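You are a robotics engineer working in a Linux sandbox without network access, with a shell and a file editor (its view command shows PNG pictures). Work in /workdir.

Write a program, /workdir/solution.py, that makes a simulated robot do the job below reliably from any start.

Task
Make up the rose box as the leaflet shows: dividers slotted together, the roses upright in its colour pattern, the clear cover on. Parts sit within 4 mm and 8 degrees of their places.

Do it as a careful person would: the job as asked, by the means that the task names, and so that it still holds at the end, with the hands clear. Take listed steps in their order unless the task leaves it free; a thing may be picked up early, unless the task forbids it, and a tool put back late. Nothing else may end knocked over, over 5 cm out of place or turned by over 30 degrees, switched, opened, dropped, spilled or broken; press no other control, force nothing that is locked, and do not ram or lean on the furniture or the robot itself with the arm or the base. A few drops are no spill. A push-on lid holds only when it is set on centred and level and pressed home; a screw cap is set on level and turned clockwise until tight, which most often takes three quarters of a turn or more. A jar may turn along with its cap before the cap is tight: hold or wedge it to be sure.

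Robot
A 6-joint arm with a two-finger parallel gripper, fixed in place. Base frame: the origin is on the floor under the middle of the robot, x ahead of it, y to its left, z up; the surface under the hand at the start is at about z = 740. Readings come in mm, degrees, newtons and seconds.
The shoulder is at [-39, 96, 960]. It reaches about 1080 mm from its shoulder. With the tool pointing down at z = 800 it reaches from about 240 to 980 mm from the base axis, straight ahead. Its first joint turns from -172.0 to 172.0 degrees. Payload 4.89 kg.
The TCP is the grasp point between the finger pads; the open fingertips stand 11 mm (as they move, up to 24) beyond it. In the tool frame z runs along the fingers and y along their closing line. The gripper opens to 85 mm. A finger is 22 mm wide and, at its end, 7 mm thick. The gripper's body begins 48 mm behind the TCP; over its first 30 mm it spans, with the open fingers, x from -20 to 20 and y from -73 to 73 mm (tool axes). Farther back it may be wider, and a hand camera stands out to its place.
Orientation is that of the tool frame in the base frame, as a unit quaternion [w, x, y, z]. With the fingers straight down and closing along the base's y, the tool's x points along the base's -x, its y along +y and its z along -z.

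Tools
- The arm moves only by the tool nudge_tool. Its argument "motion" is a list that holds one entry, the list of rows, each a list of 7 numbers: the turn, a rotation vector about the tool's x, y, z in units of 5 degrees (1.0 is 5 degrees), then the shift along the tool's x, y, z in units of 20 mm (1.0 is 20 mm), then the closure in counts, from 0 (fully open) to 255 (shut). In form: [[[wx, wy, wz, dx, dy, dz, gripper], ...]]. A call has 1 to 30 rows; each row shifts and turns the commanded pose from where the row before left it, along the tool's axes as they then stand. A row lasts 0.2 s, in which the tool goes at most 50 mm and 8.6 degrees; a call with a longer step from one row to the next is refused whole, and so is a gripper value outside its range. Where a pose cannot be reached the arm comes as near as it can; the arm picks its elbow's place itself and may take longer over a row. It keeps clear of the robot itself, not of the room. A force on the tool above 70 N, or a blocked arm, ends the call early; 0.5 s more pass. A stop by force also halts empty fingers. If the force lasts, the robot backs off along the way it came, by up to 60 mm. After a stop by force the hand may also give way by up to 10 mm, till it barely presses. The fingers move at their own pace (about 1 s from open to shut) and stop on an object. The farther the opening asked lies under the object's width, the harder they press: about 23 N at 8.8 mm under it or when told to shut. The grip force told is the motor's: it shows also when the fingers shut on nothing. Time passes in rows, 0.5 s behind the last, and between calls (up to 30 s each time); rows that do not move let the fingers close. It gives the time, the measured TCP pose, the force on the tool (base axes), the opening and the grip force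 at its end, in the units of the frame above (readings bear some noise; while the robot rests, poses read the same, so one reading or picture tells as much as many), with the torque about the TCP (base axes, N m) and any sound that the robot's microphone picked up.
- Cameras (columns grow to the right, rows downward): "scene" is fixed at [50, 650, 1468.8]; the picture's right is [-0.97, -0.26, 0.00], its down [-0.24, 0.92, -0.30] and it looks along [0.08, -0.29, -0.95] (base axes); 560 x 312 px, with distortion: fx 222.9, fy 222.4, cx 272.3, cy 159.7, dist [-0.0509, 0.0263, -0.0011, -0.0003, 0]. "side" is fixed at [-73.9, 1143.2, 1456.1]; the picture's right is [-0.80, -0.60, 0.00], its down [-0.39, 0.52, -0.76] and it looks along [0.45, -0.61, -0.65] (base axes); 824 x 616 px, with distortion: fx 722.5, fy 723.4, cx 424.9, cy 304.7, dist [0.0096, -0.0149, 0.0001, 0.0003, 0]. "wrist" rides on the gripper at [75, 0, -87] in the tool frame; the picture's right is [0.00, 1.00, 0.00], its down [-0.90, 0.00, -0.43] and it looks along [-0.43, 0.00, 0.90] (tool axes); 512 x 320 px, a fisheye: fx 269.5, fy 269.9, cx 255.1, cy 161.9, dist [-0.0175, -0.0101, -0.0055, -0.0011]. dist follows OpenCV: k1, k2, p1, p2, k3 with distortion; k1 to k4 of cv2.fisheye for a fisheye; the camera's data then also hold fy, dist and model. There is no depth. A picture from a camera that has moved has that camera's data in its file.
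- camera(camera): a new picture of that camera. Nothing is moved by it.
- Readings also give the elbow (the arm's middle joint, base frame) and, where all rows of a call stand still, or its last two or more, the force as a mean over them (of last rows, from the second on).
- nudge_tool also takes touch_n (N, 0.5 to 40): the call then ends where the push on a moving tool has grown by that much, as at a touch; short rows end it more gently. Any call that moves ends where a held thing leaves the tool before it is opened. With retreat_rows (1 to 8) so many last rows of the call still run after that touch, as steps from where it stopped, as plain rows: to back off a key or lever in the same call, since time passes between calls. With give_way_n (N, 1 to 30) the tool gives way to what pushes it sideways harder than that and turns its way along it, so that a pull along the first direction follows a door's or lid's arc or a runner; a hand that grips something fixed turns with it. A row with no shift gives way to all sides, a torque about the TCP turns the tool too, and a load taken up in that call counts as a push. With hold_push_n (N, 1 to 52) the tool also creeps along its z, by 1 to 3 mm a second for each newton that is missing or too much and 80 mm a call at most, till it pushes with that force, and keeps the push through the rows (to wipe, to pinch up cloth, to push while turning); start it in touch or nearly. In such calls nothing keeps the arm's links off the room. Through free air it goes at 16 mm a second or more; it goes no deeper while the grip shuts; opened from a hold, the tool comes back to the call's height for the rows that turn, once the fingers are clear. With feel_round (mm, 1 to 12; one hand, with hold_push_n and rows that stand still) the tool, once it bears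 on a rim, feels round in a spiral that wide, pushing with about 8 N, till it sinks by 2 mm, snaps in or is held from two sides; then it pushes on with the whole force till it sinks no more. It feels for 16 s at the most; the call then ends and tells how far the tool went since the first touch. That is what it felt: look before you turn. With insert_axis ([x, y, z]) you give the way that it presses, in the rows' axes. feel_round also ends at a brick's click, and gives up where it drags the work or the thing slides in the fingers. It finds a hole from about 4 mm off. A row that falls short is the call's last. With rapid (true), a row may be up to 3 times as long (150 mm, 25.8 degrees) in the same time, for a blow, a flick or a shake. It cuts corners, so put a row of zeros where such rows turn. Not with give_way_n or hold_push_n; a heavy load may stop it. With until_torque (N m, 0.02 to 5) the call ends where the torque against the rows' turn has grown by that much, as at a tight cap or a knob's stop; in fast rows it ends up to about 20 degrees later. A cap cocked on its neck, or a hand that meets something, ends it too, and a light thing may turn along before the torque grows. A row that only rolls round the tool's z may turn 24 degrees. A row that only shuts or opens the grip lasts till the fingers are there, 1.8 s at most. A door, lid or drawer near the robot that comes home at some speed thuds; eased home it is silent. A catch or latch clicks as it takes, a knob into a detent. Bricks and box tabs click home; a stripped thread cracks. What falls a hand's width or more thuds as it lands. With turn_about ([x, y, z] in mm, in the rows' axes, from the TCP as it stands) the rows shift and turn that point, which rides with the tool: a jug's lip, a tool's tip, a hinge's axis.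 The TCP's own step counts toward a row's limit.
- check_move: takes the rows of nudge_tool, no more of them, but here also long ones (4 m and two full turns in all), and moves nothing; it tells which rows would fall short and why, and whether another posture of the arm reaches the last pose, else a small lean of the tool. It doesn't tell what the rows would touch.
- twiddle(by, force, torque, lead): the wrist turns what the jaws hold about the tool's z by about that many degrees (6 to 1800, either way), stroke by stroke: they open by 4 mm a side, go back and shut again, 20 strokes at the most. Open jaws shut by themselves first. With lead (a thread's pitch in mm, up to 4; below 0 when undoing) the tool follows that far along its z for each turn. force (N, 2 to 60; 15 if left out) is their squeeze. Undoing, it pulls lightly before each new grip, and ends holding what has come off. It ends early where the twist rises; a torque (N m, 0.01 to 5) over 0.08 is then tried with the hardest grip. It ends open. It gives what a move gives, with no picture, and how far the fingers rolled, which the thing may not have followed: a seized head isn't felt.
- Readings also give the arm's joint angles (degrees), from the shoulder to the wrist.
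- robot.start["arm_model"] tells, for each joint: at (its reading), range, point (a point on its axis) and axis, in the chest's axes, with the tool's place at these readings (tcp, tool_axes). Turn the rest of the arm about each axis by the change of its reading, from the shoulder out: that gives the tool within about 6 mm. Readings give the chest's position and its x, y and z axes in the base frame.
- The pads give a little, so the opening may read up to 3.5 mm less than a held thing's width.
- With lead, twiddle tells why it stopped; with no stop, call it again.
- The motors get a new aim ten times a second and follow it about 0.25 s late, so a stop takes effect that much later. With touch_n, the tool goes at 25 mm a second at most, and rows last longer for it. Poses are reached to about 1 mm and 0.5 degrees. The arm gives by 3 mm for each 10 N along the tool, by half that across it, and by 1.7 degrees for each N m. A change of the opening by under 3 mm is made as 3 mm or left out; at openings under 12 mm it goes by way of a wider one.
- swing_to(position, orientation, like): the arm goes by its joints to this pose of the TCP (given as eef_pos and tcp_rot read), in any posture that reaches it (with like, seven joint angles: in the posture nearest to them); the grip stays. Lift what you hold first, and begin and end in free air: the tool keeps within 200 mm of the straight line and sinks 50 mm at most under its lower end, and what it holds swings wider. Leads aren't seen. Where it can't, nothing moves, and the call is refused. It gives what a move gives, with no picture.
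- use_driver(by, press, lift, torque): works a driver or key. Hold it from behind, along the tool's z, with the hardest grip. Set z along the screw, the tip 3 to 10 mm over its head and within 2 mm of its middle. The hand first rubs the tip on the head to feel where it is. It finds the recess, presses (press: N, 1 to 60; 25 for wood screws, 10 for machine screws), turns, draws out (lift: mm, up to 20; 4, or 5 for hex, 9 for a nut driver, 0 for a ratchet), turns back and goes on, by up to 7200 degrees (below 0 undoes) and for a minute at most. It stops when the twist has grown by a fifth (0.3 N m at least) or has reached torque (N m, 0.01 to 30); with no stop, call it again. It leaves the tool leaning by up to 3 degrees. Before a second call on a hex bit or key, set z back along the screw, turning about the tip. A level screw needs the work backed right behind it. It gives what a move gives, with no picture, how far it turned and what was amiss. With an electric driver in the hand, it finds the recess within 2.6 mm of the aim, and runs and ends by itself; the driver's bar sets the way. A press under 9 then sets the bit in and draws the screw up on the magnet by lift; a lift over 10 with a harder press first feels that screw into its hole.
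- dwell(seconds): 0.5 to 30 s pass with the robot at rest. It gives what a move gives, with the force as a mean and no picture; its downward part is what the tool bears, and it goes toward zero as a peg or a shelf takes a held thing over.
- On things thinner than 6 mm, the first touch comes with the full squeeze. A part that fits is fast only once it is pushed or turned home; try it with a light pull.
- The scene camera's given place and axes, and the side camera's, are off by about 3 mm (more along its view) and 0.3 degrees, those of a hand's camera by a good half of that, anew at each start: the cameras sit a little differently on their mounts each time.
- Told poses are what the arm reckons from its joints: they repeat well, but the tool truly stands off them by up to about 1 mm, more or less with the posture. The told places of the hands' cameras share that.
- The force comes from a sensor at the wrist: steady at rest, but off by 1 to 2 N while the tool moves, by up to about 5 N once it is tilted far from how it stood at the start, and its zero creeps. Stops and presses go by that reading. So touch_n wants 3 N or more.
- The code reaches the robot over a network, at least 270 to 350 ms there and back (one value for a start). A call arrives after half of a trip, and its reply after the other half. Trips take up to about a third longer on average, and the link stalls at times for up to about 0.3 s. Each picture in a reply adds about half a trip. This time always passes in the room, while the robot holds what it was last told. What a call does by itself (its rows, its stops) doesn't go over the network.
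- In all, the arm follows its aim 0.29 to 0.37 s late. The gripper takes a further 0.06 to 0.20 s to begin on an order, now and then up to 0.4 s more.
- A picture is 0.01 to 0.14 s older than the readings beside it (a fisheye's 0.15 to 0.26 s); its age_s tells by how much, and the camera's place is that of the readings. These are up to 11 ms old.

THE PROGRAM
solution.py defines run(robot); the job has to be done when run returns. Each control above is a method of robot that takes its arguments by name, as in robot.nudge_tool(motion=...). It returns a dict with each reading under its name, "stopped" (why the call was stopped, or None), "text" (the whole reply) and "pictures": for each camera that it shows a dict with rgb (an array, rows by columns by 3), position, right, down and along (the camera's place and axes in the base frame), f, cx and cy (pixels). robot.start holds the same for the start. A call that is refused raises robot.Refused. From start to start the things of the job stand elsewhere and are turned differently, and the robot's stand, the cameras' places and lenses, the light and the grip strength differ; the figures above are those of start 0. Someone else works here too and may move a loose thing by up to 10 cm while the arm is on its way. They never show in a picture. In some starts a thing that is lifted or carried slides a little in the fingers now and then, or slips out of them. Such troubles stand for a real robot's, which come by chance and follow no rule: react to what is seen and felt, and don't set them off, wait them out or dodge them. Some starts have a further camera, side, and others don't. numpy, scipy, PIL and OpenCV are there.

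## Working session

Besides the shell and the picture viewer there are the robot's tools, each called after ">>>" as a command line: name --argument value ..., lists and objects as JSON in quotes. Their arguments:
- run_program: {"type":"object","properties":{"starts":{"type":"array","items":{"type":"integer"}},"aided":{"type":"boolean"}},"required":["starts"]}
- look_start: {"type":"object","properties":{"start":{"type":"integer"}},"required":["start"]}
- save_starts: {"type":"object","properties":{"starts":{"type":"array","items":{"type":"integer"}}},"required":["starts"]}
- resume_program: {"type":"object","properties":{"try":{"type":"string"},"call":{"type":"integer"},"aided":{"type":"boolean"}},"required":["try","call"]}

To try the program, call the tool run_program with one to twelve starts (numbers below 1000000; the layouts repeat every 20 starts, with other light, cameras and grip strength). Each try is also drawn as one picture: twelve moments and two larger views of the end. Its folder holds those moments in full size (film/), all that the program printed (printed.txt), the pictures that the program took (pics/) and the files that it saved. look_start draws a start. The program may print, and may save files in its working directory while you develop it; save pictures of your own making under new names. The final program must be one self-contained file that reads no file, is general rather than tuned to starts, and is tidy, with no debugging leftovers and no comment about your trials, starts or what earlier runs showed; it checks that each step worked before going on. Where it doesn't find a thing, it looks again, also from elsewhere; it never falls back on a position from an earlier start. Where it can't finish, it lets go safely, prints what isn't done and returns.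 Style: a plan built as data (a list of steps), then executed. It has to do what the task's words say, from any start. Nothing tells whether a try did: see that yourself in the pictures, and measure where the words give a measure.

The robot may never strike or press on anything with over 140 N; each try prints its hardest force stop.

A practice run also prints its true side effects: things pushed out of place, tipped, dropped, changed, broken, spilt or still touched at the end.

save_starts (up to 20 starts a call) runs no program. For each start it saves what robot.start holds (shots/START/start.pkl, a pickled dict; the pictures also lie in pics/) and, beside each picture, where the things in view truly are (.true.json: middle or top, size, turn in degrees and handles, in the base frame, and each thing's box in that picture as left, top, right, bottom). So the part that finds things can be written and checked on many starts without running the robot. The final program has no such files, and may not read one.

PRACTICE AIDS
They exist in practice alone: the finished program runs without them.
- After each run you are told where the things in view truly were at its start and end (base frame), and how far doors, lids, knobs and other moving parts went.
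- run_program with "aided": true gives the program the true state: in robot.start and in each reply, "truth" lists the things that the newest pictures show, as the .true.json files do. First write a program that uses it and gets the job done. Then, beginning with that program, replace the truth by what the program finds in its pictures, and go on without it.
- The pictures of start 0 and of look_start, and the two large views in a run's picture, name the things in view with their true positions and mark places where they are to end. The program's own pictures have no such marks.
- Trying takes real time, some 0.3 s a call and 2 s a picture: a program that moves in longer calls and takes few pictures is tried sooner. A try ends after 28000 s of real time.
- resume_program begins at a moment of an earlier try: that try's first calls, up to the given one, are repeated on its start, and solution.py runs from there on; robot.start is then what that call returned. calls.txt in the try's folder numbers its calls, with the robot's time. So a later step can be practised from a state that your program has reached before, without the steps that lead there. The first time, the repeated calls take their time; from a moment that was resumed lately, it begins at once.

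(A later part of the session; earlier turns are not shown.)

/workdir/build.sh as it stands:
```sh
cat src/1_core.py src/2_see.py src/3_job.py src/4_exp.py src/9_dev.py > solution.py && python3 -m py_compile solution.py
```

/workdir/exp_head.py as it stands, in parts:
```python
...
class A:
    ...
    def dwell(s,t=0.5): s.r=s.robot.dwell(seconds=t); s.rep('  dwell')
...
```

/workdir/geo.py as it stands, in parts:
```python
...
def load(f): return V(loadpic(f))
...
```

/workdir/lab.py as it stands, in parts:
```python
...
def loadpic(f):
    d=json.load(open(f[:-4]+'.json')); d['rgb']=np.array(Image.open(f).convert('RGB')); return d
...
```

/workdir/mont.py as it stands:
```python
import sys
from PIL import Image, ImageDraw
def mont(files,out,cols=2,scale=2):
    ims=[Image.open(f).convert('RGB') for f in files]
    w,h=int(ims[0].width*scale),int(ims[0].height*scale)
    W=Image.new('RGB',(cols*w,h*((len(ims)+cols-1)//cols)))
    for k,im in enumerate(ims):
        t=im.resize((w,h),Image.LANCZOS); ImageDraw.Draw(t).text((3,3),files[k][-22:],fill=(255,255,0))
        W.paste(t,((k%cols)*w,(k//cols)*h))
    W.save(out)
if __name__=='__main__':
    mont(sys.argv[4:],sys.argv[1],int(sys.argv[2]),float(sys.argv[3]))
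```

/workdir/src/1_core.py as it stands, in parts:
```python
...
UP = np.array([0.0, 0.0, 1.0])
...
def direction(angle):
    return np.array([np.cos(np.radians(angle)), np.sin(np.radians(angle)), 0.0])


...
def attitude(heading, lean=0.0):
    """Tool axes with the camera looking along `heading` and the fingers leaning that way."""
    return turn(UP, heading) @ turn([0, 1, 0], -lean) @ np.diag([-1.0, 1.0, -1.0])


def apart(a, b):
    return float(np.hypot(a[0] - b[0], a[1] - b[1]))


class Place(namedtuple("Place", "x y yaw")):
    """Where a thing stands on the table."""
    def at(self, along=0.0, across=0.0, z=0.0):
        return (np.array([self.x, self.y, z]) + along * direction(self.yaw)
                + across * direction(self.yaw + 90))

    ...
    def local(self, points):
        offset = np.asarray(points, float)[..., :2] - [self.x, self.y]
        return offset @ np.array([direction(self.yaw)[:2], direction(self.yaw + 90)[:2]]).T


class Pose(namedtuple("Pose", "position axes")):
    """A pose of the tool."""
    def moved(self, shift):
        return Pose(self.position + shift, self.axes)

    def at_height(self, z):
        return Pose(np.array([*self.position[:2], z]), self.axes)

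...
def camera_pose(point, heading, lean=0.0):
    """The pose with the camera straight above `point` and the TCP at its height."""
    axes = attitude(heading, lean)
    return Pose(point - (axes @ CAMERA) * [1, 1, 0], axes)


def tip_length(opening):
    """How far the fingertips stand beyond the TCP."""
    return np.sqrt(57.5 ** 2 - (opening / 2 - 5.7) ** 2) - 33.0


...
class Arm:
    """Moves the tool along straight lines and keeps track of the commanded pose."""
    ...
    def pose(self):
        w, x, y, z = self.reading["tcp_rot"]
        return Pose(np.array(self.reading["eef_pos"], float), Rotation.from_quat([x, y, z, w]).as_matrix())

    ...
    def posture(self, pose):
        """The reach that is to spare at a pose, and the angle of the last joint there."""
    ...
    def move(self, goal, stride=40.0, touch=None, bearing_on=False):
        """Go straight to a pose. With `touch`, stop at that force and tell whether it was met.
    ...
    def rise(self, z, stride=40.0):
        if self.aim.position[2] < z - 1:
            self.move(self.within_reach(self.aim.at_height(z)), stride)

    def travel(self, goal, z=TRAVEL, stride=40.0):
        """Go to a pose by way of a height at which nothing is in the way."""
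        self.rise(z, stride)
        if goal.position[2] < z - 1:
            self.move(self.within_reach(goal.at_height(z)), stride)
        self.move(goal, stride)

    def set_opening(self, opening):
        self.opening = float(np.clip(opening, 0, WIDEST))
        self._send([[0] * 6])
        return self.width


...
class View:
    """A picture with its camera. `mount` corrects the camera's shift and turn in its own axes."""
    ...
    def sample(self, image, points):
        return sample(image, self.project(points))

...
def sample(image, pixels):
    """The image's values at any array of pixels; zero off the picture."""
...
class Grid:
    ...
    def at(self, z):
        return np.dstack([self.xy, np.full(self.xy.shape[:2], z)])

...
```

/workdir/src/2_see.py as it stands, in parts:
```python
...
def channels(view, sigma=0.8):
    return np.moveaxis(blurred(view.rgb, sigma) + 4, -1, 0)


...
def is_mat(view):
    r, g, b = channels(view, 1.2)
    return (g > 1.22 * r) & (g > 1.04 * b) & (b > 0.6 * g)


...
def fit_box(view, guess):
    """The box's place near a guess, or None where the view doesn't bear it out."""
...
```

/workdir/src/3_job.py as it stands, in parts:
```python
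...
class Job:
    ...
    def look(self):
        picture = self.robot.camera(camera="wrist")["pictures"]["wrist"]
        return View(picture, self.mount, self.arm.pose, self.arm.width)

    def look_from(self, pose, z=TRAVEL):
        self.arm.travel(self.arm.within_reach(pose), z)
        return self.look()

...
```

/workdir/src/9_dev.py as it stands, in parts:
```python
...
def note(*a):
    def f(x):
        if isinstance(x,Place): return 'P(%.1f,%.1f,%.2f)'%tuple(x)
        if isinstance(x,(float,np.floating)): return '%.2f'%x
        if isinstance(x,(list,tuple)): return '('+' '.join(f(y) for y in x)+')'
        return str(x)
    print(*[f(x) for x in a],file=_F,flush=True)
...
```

View /workdir/v/m.png

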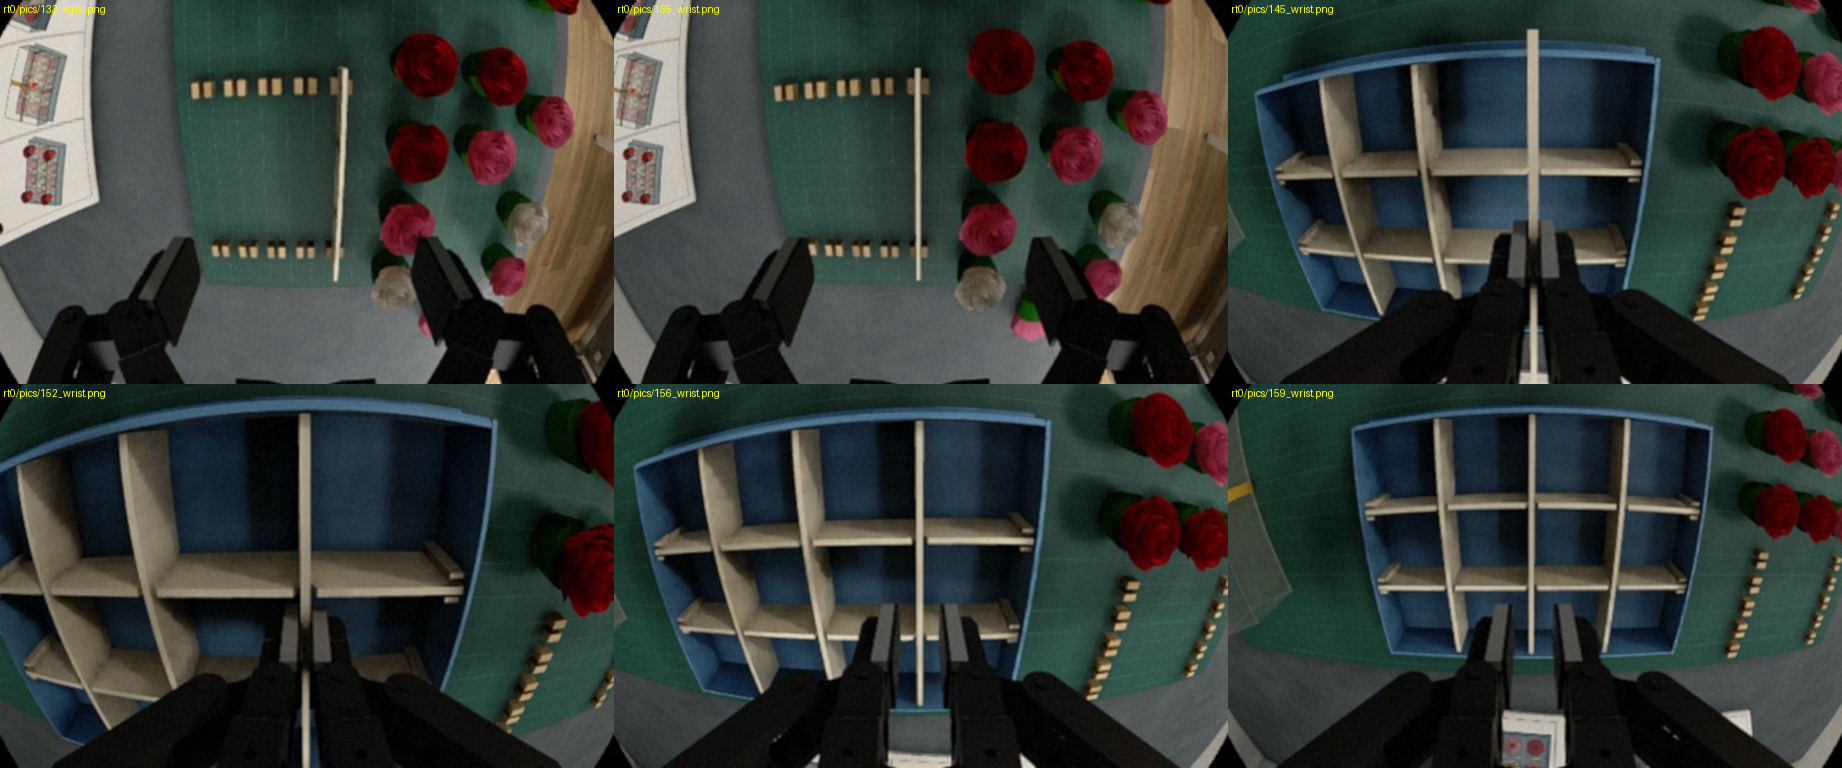

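```bash
cd /workdir && python3 mont.py v/m.png 5 0.72 $(for i in $(seq 0 19); do echo shots/$i/pics/000_wrist.png; done)
```

```text
(no output)
```

View /workdir/v/m.png

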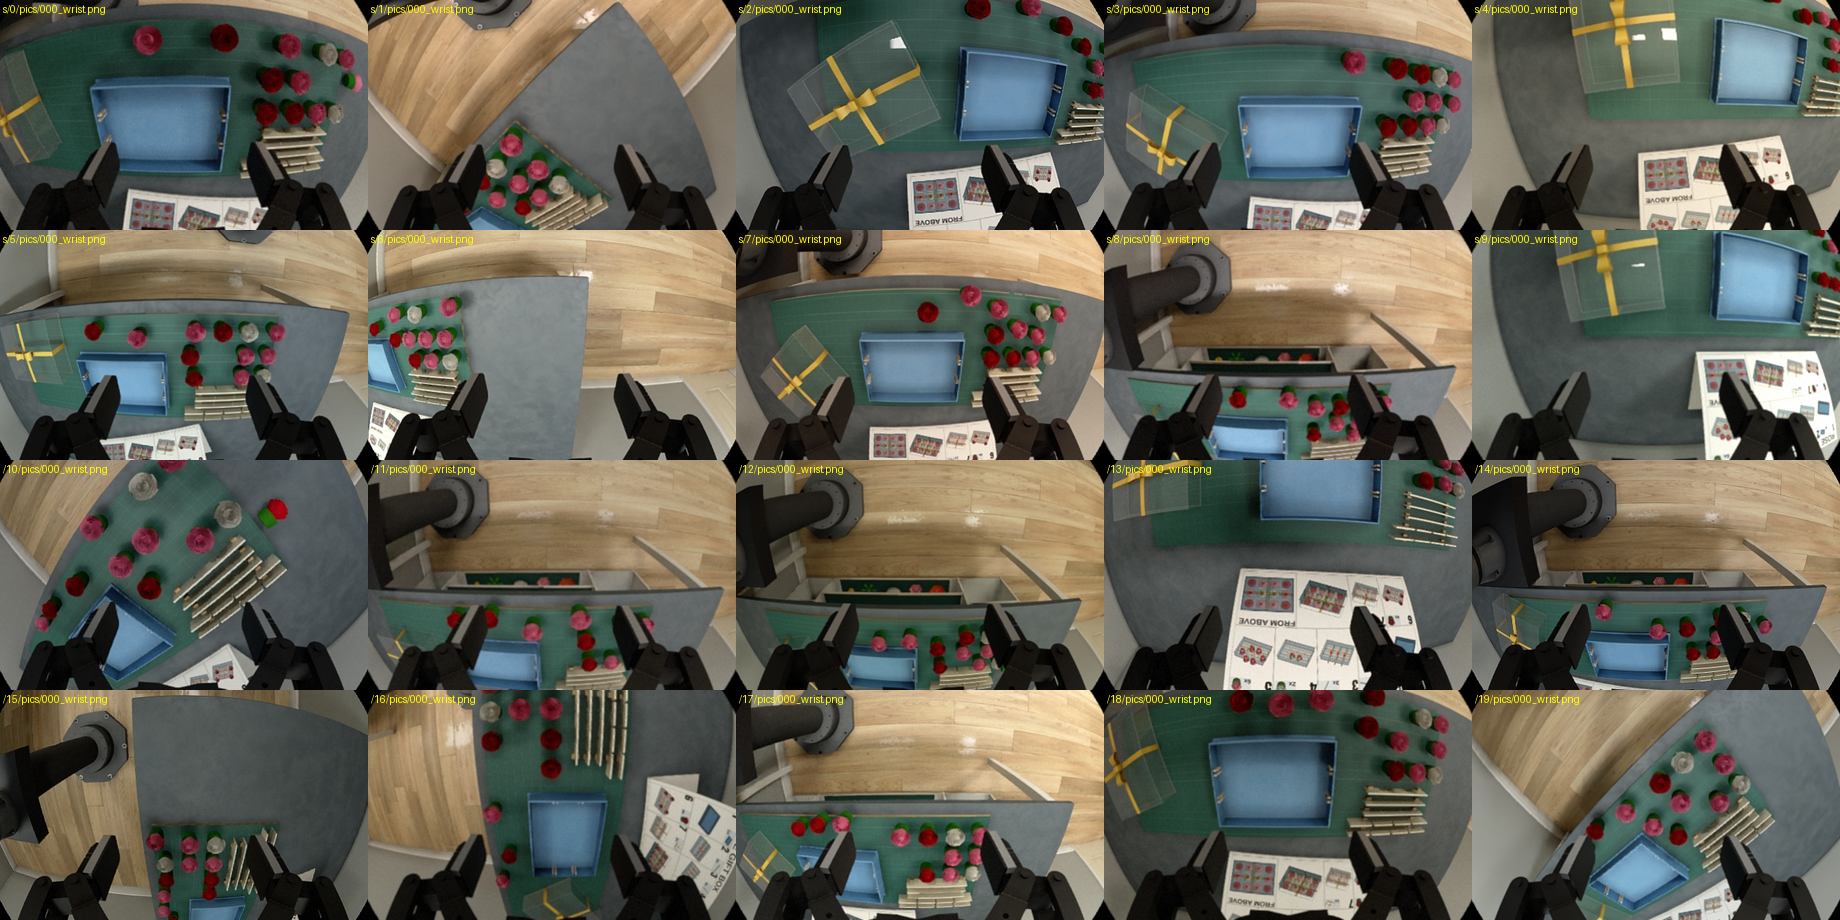

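```bash
cd /workdir && cat > t6.py <<'EOF'
from lab import *
import pickle
def things(s):
    T=[]
    for f in glob.glob(f'shots/{s}/pics/*.true.json'):
        for t in json.load(open(f))['things']:
            if not any(np.allclose(t['centre'],u['centre']) for u in T): T.append(t)
    return T
if __name__=='__main__':
  for s in range(20):
    v=View(loadpic(f'shots/{s}/pics/000_wrist.png'))
    st=pickle.load(open(f'shots/{s}/start.pkl','rb')); w,x,y,z=st['tcp_rot']; v.pose=Pose(np.array(st['eef_pos']),Rotation.from_quat([x,y,z,w]).as_matrix())
    m=is_mat(v)&(v.clear>0); mat=np.median(v.rgb[m],0)
    out={}
    for t in things(s):
        if 'rose' not in t['name']: continue
        c=np.array(t['centre']); P=c+[0,0,22 if c[2]>770 else 0]
        pts=P+np.array([[a,b,0] for a in range(-8,9,2) for b in range(-8,9,2)])
        if c[2]<770 or v.sample(v.clear,pts).min()<.99: continue
        out.setdefault(t['name'][0],[]).append(v.sample(v.rgb,pts).mean(0))
    r,g,b=channels(v); tb=(abs(r/g-.93)<.1)&(abs(b/g-1.05)<.1)&(v.clear>0)&(g>40)
    f=lambda c:'%3d %.2f %.2f'%(c[1],c[0]/c[1],c[2]/c[1])
    print(s,'mat',f(mat),'| table',f(np.median(v.rgb[tb],0)),'|',' | '.join(k+' '+f(np.mean(o,0)) for k,o in sorted(out.items())))
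EOF
python3 t6.py
```

```text
0 mat  64 0.53 0.83 | table  82 0.95 1.00 | p  33 3.39 1.48 | r   1 40.14 1.48 | w 113 1.07 0.87
1 mat  77 0.60 0.83 | table 105 0.98 0.99 | p  64 2.54 1.32 | r   2 44.65 1.84 | w 145 1.09 0.88
2 mat  82 0.68 0.91 | table  75 0.92 1.03 | p  45 2.73 1.44 | r   2 36.24 1.67
3 mat  94 0.68 0.90 | table  94 0.96 1.01 | p  55 2.62 1.38 | r   2 48.61 2.02 | w 140 1.06 0.91
4 mat 112 0.74 0.81 | table 156 0.85 1.10 | p  74 2.35 1.17 | r   4 25.37 1.28
5 mat 102 0.66 0.90 | table 108 0.90 1.03 | p  48 2.75 1.46 | r   2 41.99 1.98 | w 127 1.01 0.90
6 mat 122 0.66 0.87 | table 134 0.95 0.99 | p  77 2.25 1.31 | r   6 19.78 1.52 | w 165 1.03 0.90
7 mat  87 0.70 0.83 | table 106 1.02 0.96 | p  59 2.75 1.27 | r   2 42.53 1.56 | w 152 1.12 0.85
8 mat 105 0.68 0.89 | table 113 0.98 1.00 | p  64 2.50 1.33 | r   3 26.36 1.48
9 mat  98 0.72 0.88 | table  78 0.91 0.97 | r   4 28.57 1.66
10 mat  87 0.68 0.91 | table  89 0.91 1.03 | p  37 3.02 1.57 | r   1 47.65 1.70 | w  93 1.03 0.89
11 mat  90 0.63 0.87 | table  94 0.98 0.98 | p  69 2.26 1.27 | r   5 20.00 1.22
12 mat  73 0.55 0.79 | table 103 0.94 0.95 | p  58 2.49 1.26 | r   2 38.32 1.58
13 mat  67 0.61 0.82 | table  85 0.95 0.99 | p  47 2.70 1.35 | r   1 55.74 2.08 | w 118 1.07 0.87
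14 mat  81 0.59 0.89 | table  84 0.94 1.02 | p  48 2.78 1.44 | r   2 40.14 1.84
15 mat  63 0.56 0.84 | table  77 0.92 0.99 | p  42 2.77 1.37 | r   2 38.94 1.62 | w 102 1.05 0.86
16 mat  64 0.61 0.83 | table  72 0.93 0.99 | p  27 3.85 1.47 | r   1 37.54 1.42 | w  97 1.08 0.82
17 mat  91 0.58 0.85 | table 107 0.95 0.98 | p  79 2.22 1.26 | r   7 16.90 1.18 | w 162 1.03 0.89
18 mat  64 0.58 0.78 | table  97 0.98 0.96 | p  33 3.29 1.35 | r   1 36.16 1.15 | w 110 1.07 0.84
19 mat 103 0.66 0.90 | table 113 0.92 1.02 | p  48 2.76 1.43 | r   1 45.25 1.88 | w 120 1.03 0.89
```

```bash
cd /workdir && cat > src/4_exp.py <<'EOF'
def run(robot):
    robot.start=dict(robot.start)
    import pickle
    s0=pickle.load(open('/workdir/shots/0/start.pkl','rb'))
    for k in ('arm_model','chest position'): robot.start.setdefault(k,s0[k])
    job=Job(robot); arm=job.arm; job.mount=np.array([-0.36,0.85,1.24,0.27,-0.25,-0.02]); job.box=Place(423.4,424.9,90.3)
    arm.opening=85
    for (x,y),depth,shut,cell in (((262,741),16,0,(-29,0)),((386,803),16,36,(29,0)),((263,414),10,0,(-29,58)),((324,679),22,0,(29,58))):
        p=np.array([x,y,0.]); h=45
        arm.opening=85
        job.look_from(camera_pose(p+UP*860,h))
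        arm.opening=52
        g=Pose(p+UP*(805-depth+tip_length(42)),attitude(h))
        arm.move(g.at_height(845)); arm.set_opening(52)
        note('touch',arm.move(g,5,touch=4))
        note('width',arm.set_opening(shut))
        job.look()
        arm.rise(880,20)
        v=job.look_from(camera_pose(job.box.at(-29,0,880),0),880)
        b=fit_box(v,job.box); note('box',b); job.box=b or job.box
        seat=Pose(job.box.at(*cell,g.position[2]+5),attitude(45))
        arm.travel(seat.moved(UP*40),880)
        note('touch',arm.move(seat.moved(-2*UP),4,touch=4,bearing_on=True),arm.pose.position-seat.position)
        arm.set_opening(50)
        arm.rise(860,15); arm.opening=85
        job.look_from(camera_pose(job.box.at(*cell,860),0),860)
        note([(t['name'],t['centre'],t['tilt'],job.box.local(t['centre'])) for t in robot.truth if 'rose' in t['name'] and apart(t['centre'],job.box)<120])
EOF
sh build.sh
```

```text
(no output)
```

>>> resume_program --try "runs/007_start0" --call 130 --aided true

```text
start 0: the program ran to its end; ended at 341 s after 75 calls; force stops 0; side effects: roses pink broken; roses white broken; roses pink broken; picture: runs/008_start0/film.png
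truly, at the start (base frame, mm): long divider middle [518.0, 710.0, 766.0], turned -90.0 degrees; long divider middle [544.0, 710.0, 766.0], turned -90.0 degrees; short divider middle [440.0, 710.0, 766.0], turned -90.0 degrees; short divider middle [466.0, 710.0, 766.0], turned -90.0 degrees; short divider middle [492.0, 710.0, 766.0], turned -90.0 degrees; red paper rose middle [260.0, 529.0, 777.0], turned -12.0 degrees; pink paper rose middle [386.0, 741.0, 777.0], turned -90.0 degrees; pink paper rose middle [314.0, 876.0, 760.0], turned 29.0 degrees; red paper rose middle [386.0, 617.0, 777.0], turned -90.0 degrees; pink paper rose middle [324.0, 679.0, 777.0], turned -90.0 degrees; white paper rose middle [262.0, 741.0, 777.0], turned -90.0 degrees; white paper rose middle [386.0, 803.0, 777.0], turned -90.0 degrees; pink paper rose middle [261.0, 645.0, 777.0], turned 107.0 degrees; red paper rose middle [386.0, 679.0, 777.0], turned -90.0 degrees; pink paper rose middle [263.0, 414.0, 777.0], turned -28.0 degrees; pink paper rose middle [262.0, 803.0, 777.0], turned -90.0 degrees
truly, at the end (base frame, mm): long divider middle [452.0, 424.0, 771.0], turned -90.0 degrees; long divider middle [394.0, 425.0, 771.0], turned -90.0 degrees; short divider middle [423.0, 483.0, 771.0], turned 180.0 degrees; short divider middle [423.0, 367.0, 771.0], turned -180.0 degrees; short divider middle [423.0, 425.0, 771.0], turned 180.0 degrees; red paper rose middle [260.0, 529.0, 777.0], turned -12.0 degrees; pink paper rose middle [386.0, 741.0, 777.0], turned -90.0 degrees; pink paper rose middle [314.0, 876.0, 760.0], turned 29.0 degrees; red paper rose middle [386.0, 617.0, 777.0], turned -90.0 degrees; pink paper rose middle [364.0, 453.0, 782.0], turned -90.0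 degrees; white paper rose middle [424.0, 396.0, 782.0], turned -90.0 degrees; white paper rose middle [423.0, 454.0, 782.0], turned -90.0 degrees; pink paper rose middle [261.0, 645.0, 777.0], turned 107.0 degrees; red paper rose middle [386.0, 679.0, 777.0], turned -90.0 degrees; pink paper rose middle [364.0, 393.0, 782.0], turned -29.0 degrees; pink paper rose middle [262.0, 803.0, 777.0], turned -90.0 degrees
```

```bash
cd /workdir && grep -v "^   #" runs/008_start0/dev.txt | cut -c1-300; grep -B2 -A3 "^width" runs/008_start0/dev.txt | cut -c1-130; python3 mont.py v/m.png 4 0.9 $(ls runs/008_start0/pics/*wrist.png | tail -16)
```

```text
touch False
width 18.80
box P(423.3,424.4,90.36)
touch True [ 0.86 -0.05  1.77]
((white paper rose (424.00 395.00 782.00) 0 [-29.36  -0.56]))
touch False
width 36.90
box P(423.1,424.2,90.41)
touch False [ 0.54 -0.06 -1.43]
((white paper rose (424.00 395.00 782.00) 0 [-29.17  -0.72]) (white paper rose (424.00 453.00 782.00) 0 [28.83 -1.14]))
touch False
width 21.20
box P(422.8,424.2,90.30)
touch True [ 0.05  0.08 -0.63]
((white paper rose (424.00 395.00 782.00) 0 [-29.23  -1.05]) (white paper rose (424.00 453.00 782.00) 0 [28.77 -1.35]) (pink paper rose (365.00 393.00 782.00) 2 [-30.92  57.96]))
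touch False
width 20.40
box P(423.2,424.2,90.38)
touch True [ 0.17 -0.09  1.17]
((pink paper rose (364.00 453.00 782.00) 0 [29.22 59.03]) (white paper rose (424.00 396.00 782.00) 0 [-28.18  -0.59]) (white paper rose (423.00 454.00 782.00) 0 [29.83  0.02]) (pink paper rose (364.00 393.00 782.00) 2 [-30.78  59.43]))
touch False
   #7 t 226.60 [261.9, 741.5, 813.5] F [-0.1, 0.5, 4.2] M [0.07, 0.03, 0.0] w 18.80 16.70   
width 18.80
   #8 picture wrist
   #9 t 228.90 [261.8, 740.8, 879.7] F [0.5, 0.2, -0.8] M [-0.05, 0.07, -0.01] w 13.60 14.20   
   #10 t 232.10 [498.9, 395.9, 880.7] F [0.0, 0.0, -0.7] M [-0.04, 0.01, 0.0] w 13.60 13.70   
--
touch False
   #26 t 258.70 [385.4, 802.7, 811.7] F [0.6, -0.4, 1.0] M [0.05, 0.05, 0.0] w 36.90 1.80   
width 36.90
   #27 picture wrist
   #28 t 261.10 [385.3, 803.1, 879.8] F [0.3, -0.3, -1.0] M [0.05, 0.05, -0.01] w 36.40 1.30   
   #29 t 264.30 [499.4, 395.7, 880.3] F [0.0, -0.3, -0.6] M [0.03, 0.0, 0.0] w 36.40 0.80   
--
touch False
   #45 t 289.90 [263.7, 414.3, 819.0] F [0.1, 0.0, 3.5] M [-0.04, 0.04, -0.03] w 21.20 18.50   
width 21.20
   #46 picture wrist
   #47 t 292.30 [263.3, 413.5, 880.5] F [-0.2, -0.2, -1.1] M [0.02, -0.03, 0.0] w 12.80 16.50   
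   #48 t 294.60 [498.3, 395.2, 880.3] F [-0.1, -0.1, -0.7] M [0.01, -0.04, 0.0] w 12.80 16.70   
--
touch False
   #64 t 321.80 [324.1, 679.5, 806.6] F [0.2, -0.3, 2.8] M [-0.01, 0.05, 0.01] w 20.40 19.10   
width 20.40
   #65 picture wrist
   #66 t 324.10 [324.2, 679.4, 880.4] F [0.5, -0.4, -0.9] M [0.05, 0.08, 0.0] w 13.20 23.40   
   #67 t 326.90 [497.2, 394.3, 879.7] F [0.3, -0.2, -0.8] M [0.03, 0.03, 0.01] w 13.20 23.10   
```

View /workdir/v/m.png

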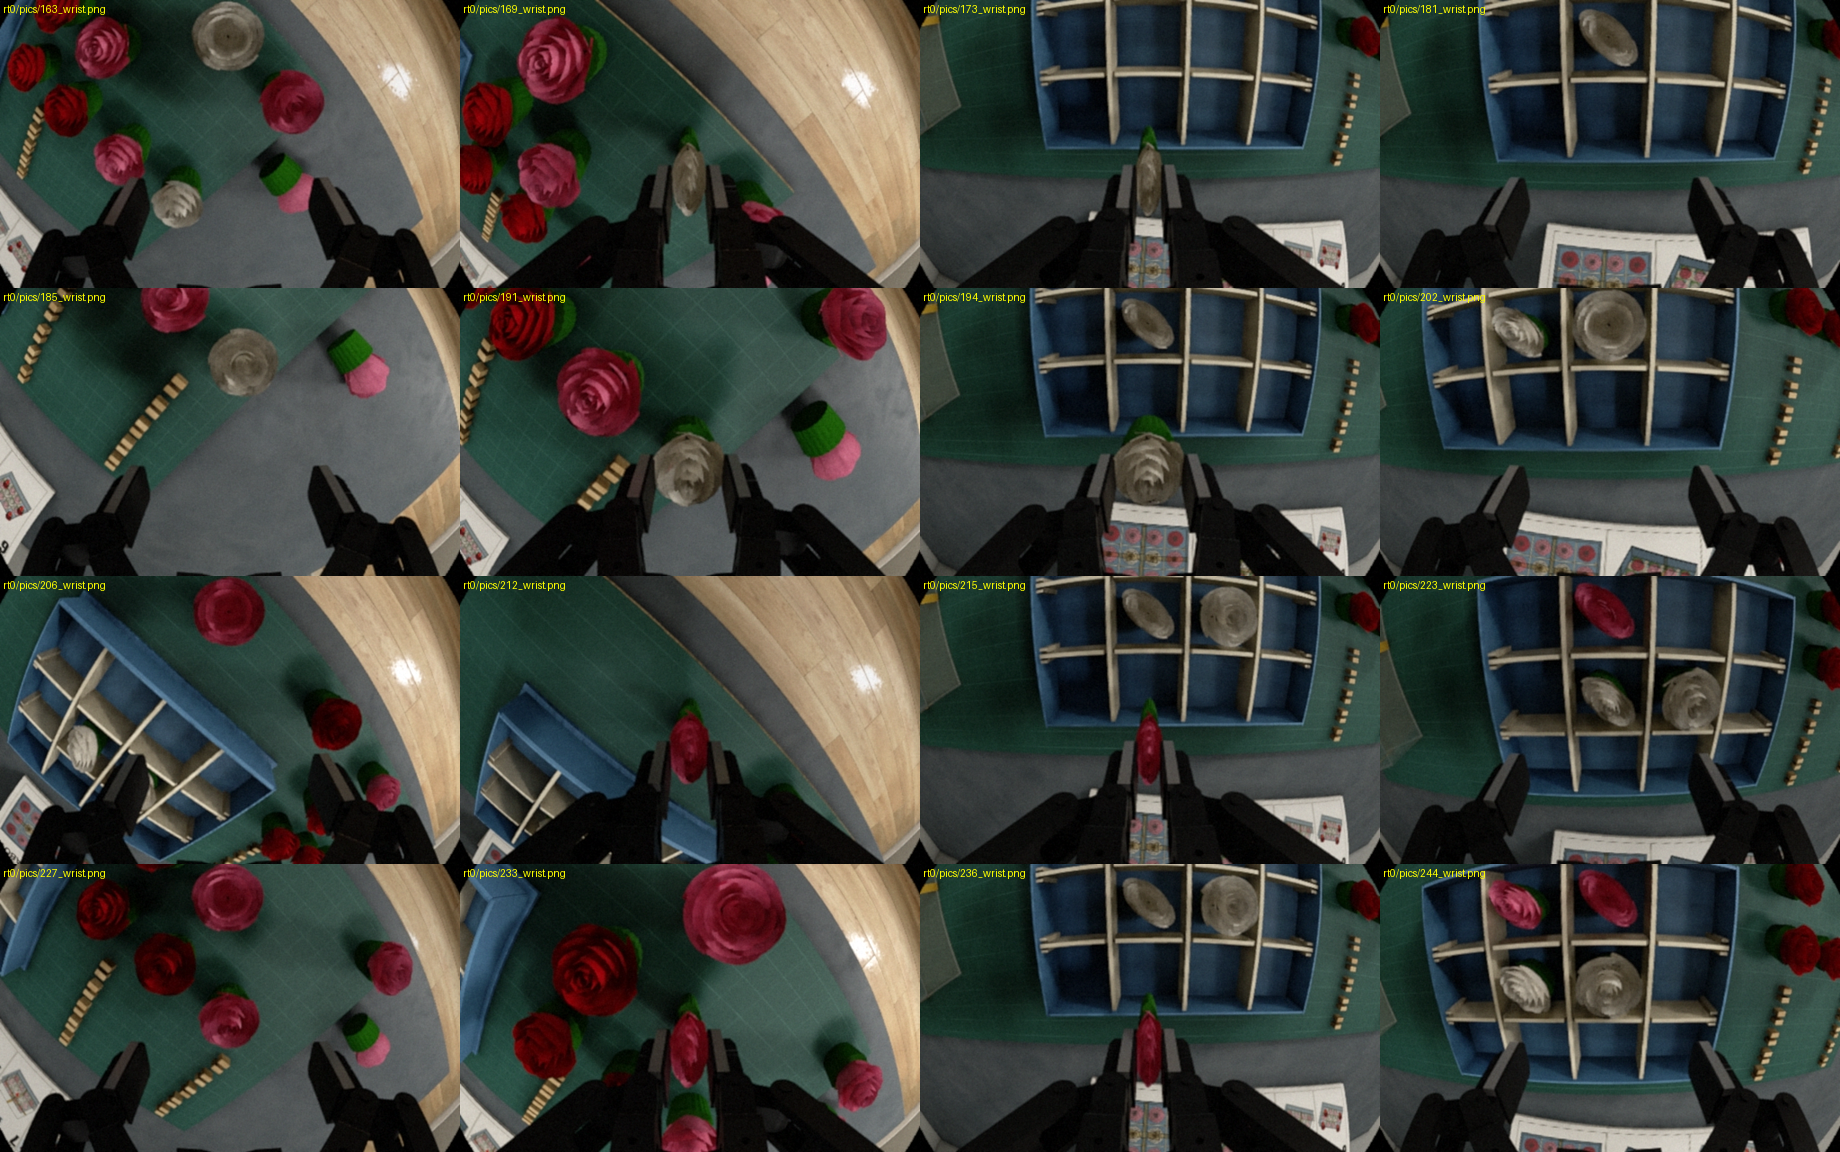

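```bash
cd /workdir && cat > src/4_exp.py <<'EOF'
def run(robot):
    robot.start=dict(robot.start)
    import pickle
    s0=pickle.load(open('/workdir/shots/0/start.pkl','rb'))
    for k in ('arm_model','chest position'): robot.start.setdefault(k,s0[k])
    job=Job(robot); arm=job.arm; job.mount=np.array([-0.36,0.85,1.24,0.27,-0.25,-0.02]); job.box=Place(423.4,424.9,90.3)
    arm.opening=52
    for (x,y),depth,shuts in (((262,741),16,(45,42,39,36,33)),((386,803),10,(44,41,38,35)),((386,617),16,(43,40,37,34,31)),((263,414),16,(44,41,38,35,32,28)),((324,679),28,(45,42,39,36)),((386,741),5,(45,42,39,36))):
        p=np.array([x,y,0.]); h=45
        arm.opening=52
        g=Pose(p+UP*(805-depth+tip_length(42)),attitude(h))
        arm.travel(g.at_height(845),850)
        note('touch',arm.move(g,8,touch=4))
        out=[]
        for s in shuts:
            arm.set_opening(s); a=(s,arm.width,arm.reading['finger_force']); r=robot.dwell(seconds=1); out.append(a+(r['gripper_width'],r['finger_force']))
        note(depth,out)
        job.look()
        arm.set_opening(52)
        job.look()
EOF
sh build.sh
```

```text
(no output)
```

>>> resume_program --try "runs/007_start0" --call 130

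```text
start 0: the program ran to its end; ended at 367 s after 97 calls; force stops 0; side effects: none; picture: runs/009_start0/film.png
truly, at the start (base frame, mm): long divider middle [518.0, 710.0, 766.0], turned -90.0 degrees; long divider middle [544.0, 710.0, 766.0], turned -90.0 degrees; short divider middle [440.0, 710.0, 766.0], turned -90.0 degrees; short divider middle [466.0, 710.0, 766.0], turned -90.0 degrees; short divider middle [492.0, 710.0, 766.0], turned -90.0 degrees; red paper rose middle [260.0, 529.0, 777.0], turned -12.0 degrees; pink paper rose middle [386.0, 741.0, 777.0], turned -90.0 degrees; pink paper rose middle [314.0, 876.0, 760.0], turned 29.0 degrees; red paper rose middle [386.0, 617.0, 777.0], turned -90.0 degrees; pink paper rose middle [324.0, 679.0, 777.0], turned -90.0 degrees; white paper rose middle [262.0, 741.0, 777.0], turned -90.0 degrees; white paper rose middle [386.0, 803.0, 777.0], turned -90.0 degrees; pink paper rose middle [261.0, 645.0, 777.0], turned 107.0 degrees; red paper rose middle [386.0, 679.0, 777.0], turned -90.0 degrees; pink paper rose middle [263.0, 414.0, 777.0], turned -28.0 degrees; pink paper rose middle [262.0, 803.0, 777.0], turned -90.0 degrees
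truly, at the end (base frame, mm): long divider middle [452.0, 424.0, 771.0], turned -90.0 degrees; long divider middle [394.0, 424.0, 771.0], turned -90.0 degrees; short divider middle [424.0, 482.0, 771.0], turned 180.0 degrees; short divider middle [423.0, 366.0, 771.0], turned -180.0 degrees; short divider middle [424.0, 424.0, 771.0], turned 180.0 degrees; red paper rose middle [260.0, 529.0, 777.0], turned -12.0 degrees; pink paper rose middle [386.0, 741.0, 777.0], turned -90.0 degrees; pink paper rose middle [314.0, 876.0, 760.0], turned 29.0 degrees; red paper rose middle [386.0, 617.0, 777.0], turned -90.0 degrees; pink paper rose middle [324.0, 679.0, 777.0], turned -90.0 degrees; white paper rose middle [262.0, 740.0, 777.0], turned -90.0 degrees; white paper rose middle [386.0, 803.0, 777.0], turned -90.0 degrees; pink paper rose middle [261.0, 645.0, 777.0], turned 107.0 degrees; red paper rose middle [386.0, 679.0, 777.0], turned -90.0 degrees; pink paper rose middle [262.0, 414.0, 777.0], turned -30.0 degrees; pink paper rose middle [262.0, 803.0, 777.0], turned -90.0 degrees
```

```bash
cd /workdir && grep -v "^   #" runs/009_start0/dev.txt | cut -c1-300; python3 mont.py v/m.png 4 0.9 $(ls runs/009_start0/pics/*wrist.png | tail -12)
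```

```text
touch False
16 ((45 44.80 0.00 44.80 0.30) (42 42.00 0.00 42.00 0.10) (39 39.60 1.00 39.60 0.90) (36 37.20 1.40 39.60 6.80) (33 33.50 2.20 33.50 1.90))
touch False
10 ((44 44.40 0.00 44.40 0.00) (41 41.60 0.00 41.60 0.00) (38 38.40 0.00 38.40 0.00) (35 34.00 1.40 34.00 2.00))
touch False
16 ((43 42.80 0.10 42.80 0.10) (40 40.00 0.50 40.00 0.60) (37 37.60 1.40 37.60 0.90) (34 34.80 2.00 34.40 2.20) (31 32.80 3.10 32.80 3.00))
touch False
16 ((44 43.60 0.20 43.60 0.10) (41 41.20 1.10 41.20 1.00) (38 38.40 1.10 38.40 0.90) (35 36.00 1.60 36.00 2.00) (32 33.20 2.50 33.20 2.80) (28 29.60 5.10 29.10 4.80))
touch False
28 ((45 45.20 0.10 45.20 0.10) (42 42.00 0.00 42.00 0.00) (39 39.20 0.70 39.20 0.40) (36 37.20 1.10 36.90 0.90))
touch False
5 ((45 44.80 0.00 44.80 0.00) (42 41.60 0.10 41.60 0.00) (39 38.80 0.00 38.80 0.10) (36 35.60 0.10 35.60 0.10))
```

View /workdir/v/m.png

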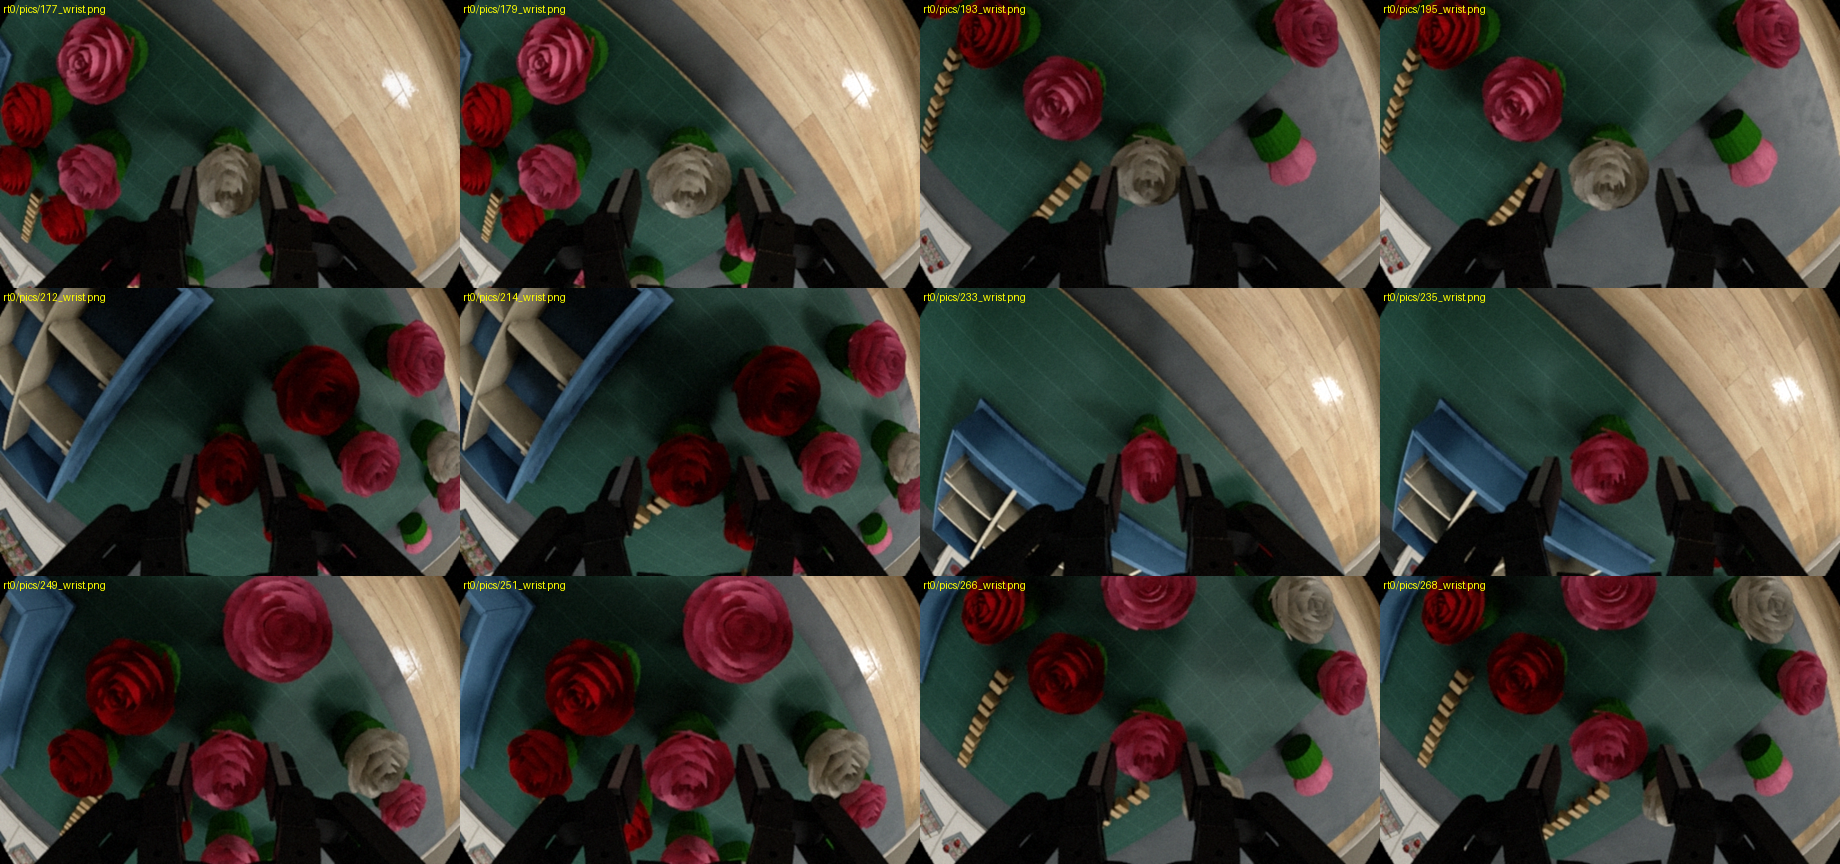

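```bash
cd /workdir && cat > t7.py <<'EOF'
from lab import *
class R: pass
r=R(); r.start=pickle.load(open('shots/6/start.pkl','rb')); arm=Arm(r)
print(arm.base,arm.stretch,arm.side_offset,arm.wrist_length,arm.hand_length)
def maxr(off,lean,back,z=824):
    # contact point at radius r; the bar runs at `off` from the radial
    for rr in range(1200,800,-2):
        c=arm.base*[1,1,0]+[rr,0,z]
        A=attitude(off,lean) if lean>=0 else attitude(off+180,lean)
        p=Pose(c-back*direction(off)-A[:,2]*17,A)
        sp,roll=arm.posture(p)
        if sp>4: return rr,round(roll)
for lean in (0,15,30,45,-45,-55):
    print(lean,[(off,maxr(off,lean,0)) for off in (-60,-45,-30,0,30,45,60)])
EOF
python3 t7.py; cat t2.py | head -60
```

```text
[ 60.    0.2 960. ] 816.9450749056557 134.20336 100.07368999999996 242.06018000000003
0 [(-60, (912, 52)), (-45, (912, 37)), (-30, (912, 22)), (0, (912, -8)), (30, (912, -38)), (45, (912, -53)), (60, (912, -68))]
15 [(-60, (946, 54)), (-45, (960, 39)), (-30, (972, 23)), (0, (980, -8)), (30, (972, -40)), (45, (960, -55)), (60, (946, -71))]
30 [(-60, (974, 55)), (-45, (1000, 38)), (-30, (1020, 23)), (0, (1038, -7)), (30, (1022, -38)), (45, (1002, -55)), (60, (976, -73))]
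45 [(-60, (990, 53)), (-45, (1024, 35)), (-30, (1050, 20)), (0, (1076, -6)), (30, (1058, -35)), (45, (1032, -53)), (60, (998, -74))]
-45 [(-60, (990, -127)), (-45, (1024, -145)), (-30, (1050, -160)), (0, (1076, 174)), (30, (1058, 145)), (45, (1032, 127)), (60, (998, 106))]
-55 [(-60, (992, -131)), (-45, (1028, -149)), (-30, (1060, -163)), (0, (1090, 175)), (30, (1068, 150)), (45, (1042, 132)), (60, (1006, 107))]
from fitlab import *
import pickle
def yel(v):
    r=v.rgb.astype(np.float32); return np.clip(np.minimum(r[...,0],1.25*r[...,1])-r[...,2]-10,0,None)
def cross(x,y,yaw,z,a0=45,a=115,b0=16,b=88):
    c,s=np.cos(np.radians(yaw)),np.sin(np.radians(yaw)); T=lambda p,q: np.array([x+c*p-s*q,y+s*p+c*q,z])
    return [(T(a0,0),T(a,0)),(T(-a0,0),T(-a,0)),(T(0,b0),T(0,b)),(T(0,-b0),T(0,-b))]
m=np.array([0.3,1.3,1.2,0.21,-0.08,-0.08])
v=mounted(load('runs/004_start0/pics/072_wrist.png'),m); img=v.rgb.astype(np.float32).mean(2)
x=np.array([425,435,90.])
for reach in (8,3,1.5):
    obs=[(j,v.ray(uv)@v.R.T) for j,(a,b) in enumerate(rect(*x,792,117,88,5)) if len(uv:=band(v,img,a,b,2,reach))]
    s=least_squares(lambda x:np.concatenate([res(v,r,*rect(*x,792,117,88)[j]) for j,r in obs]),x,loss='cauchy',f_scale=.4); x=s.x
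print('box after push',x)
import itertools
C={1:(1086,-104),5:(551,-824),6:(711,-828),10:(1020,-135),15:(901,642),16:(1010,538),19:(1094,-90),0:(367,46),4:(350,118),13:(387,53),14:(366,-17),18:(399,22)}
for i,c in C.items():
    s=pickle.load(open(f'shots/{i}/start.pkl','rb')); v=V(s['pictures']['side']); Y=yel(v)
    Yb=cv2.GaussianBlur(np.clip(Y,0,60),(0,0),1.5); best=(0,)
    t=np.linspace(0,1,8)[:,None]
    for yaw in range(0,180,3):
        P=np.concatenate([a+(b-a)*t for a,b in cross(0,0,yaw,815,20,118,16,90)])
        g=np.stack(np.meshgrid(np.arange(-60,61,4),np.arange(-60,61,4),[0]),-1).reshape(-1,3)+[*c,0]
        uv=v.proj(g[:,None]+P).astype(np.float32); sc=cv2.remap(Yb,uv[...,0],uv[...,1],1).mean(1)
        if sc.max()>best[0]: best=(sc.max(),*g[sc.argmax()][:2],yaw)
    x=np.array(best[1:],float)
    for reach in (6,3):
        obs=[(j,v.ray(uv)@v.R.T) for j,(a,b) in enumerate(cross(*x,815)) if len(uv:=band(v,Y,a,b,12,reach))]
        x=least_squares(lambda x:np.concatenate([res(v,r,*cross(*x,815)[j]) for j,r in obs]),x,loss='cauchy',f_scale=.4).x
    rad=np.degrees(np.arctan2(x[1],x[0]-60))
    print(i,x,'r %.0f radial %.0f long-axis rel %.0f'%(np.hypot(x[0]-60,x[1]),rad,(x[2]-rad+90)%180-90))
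```

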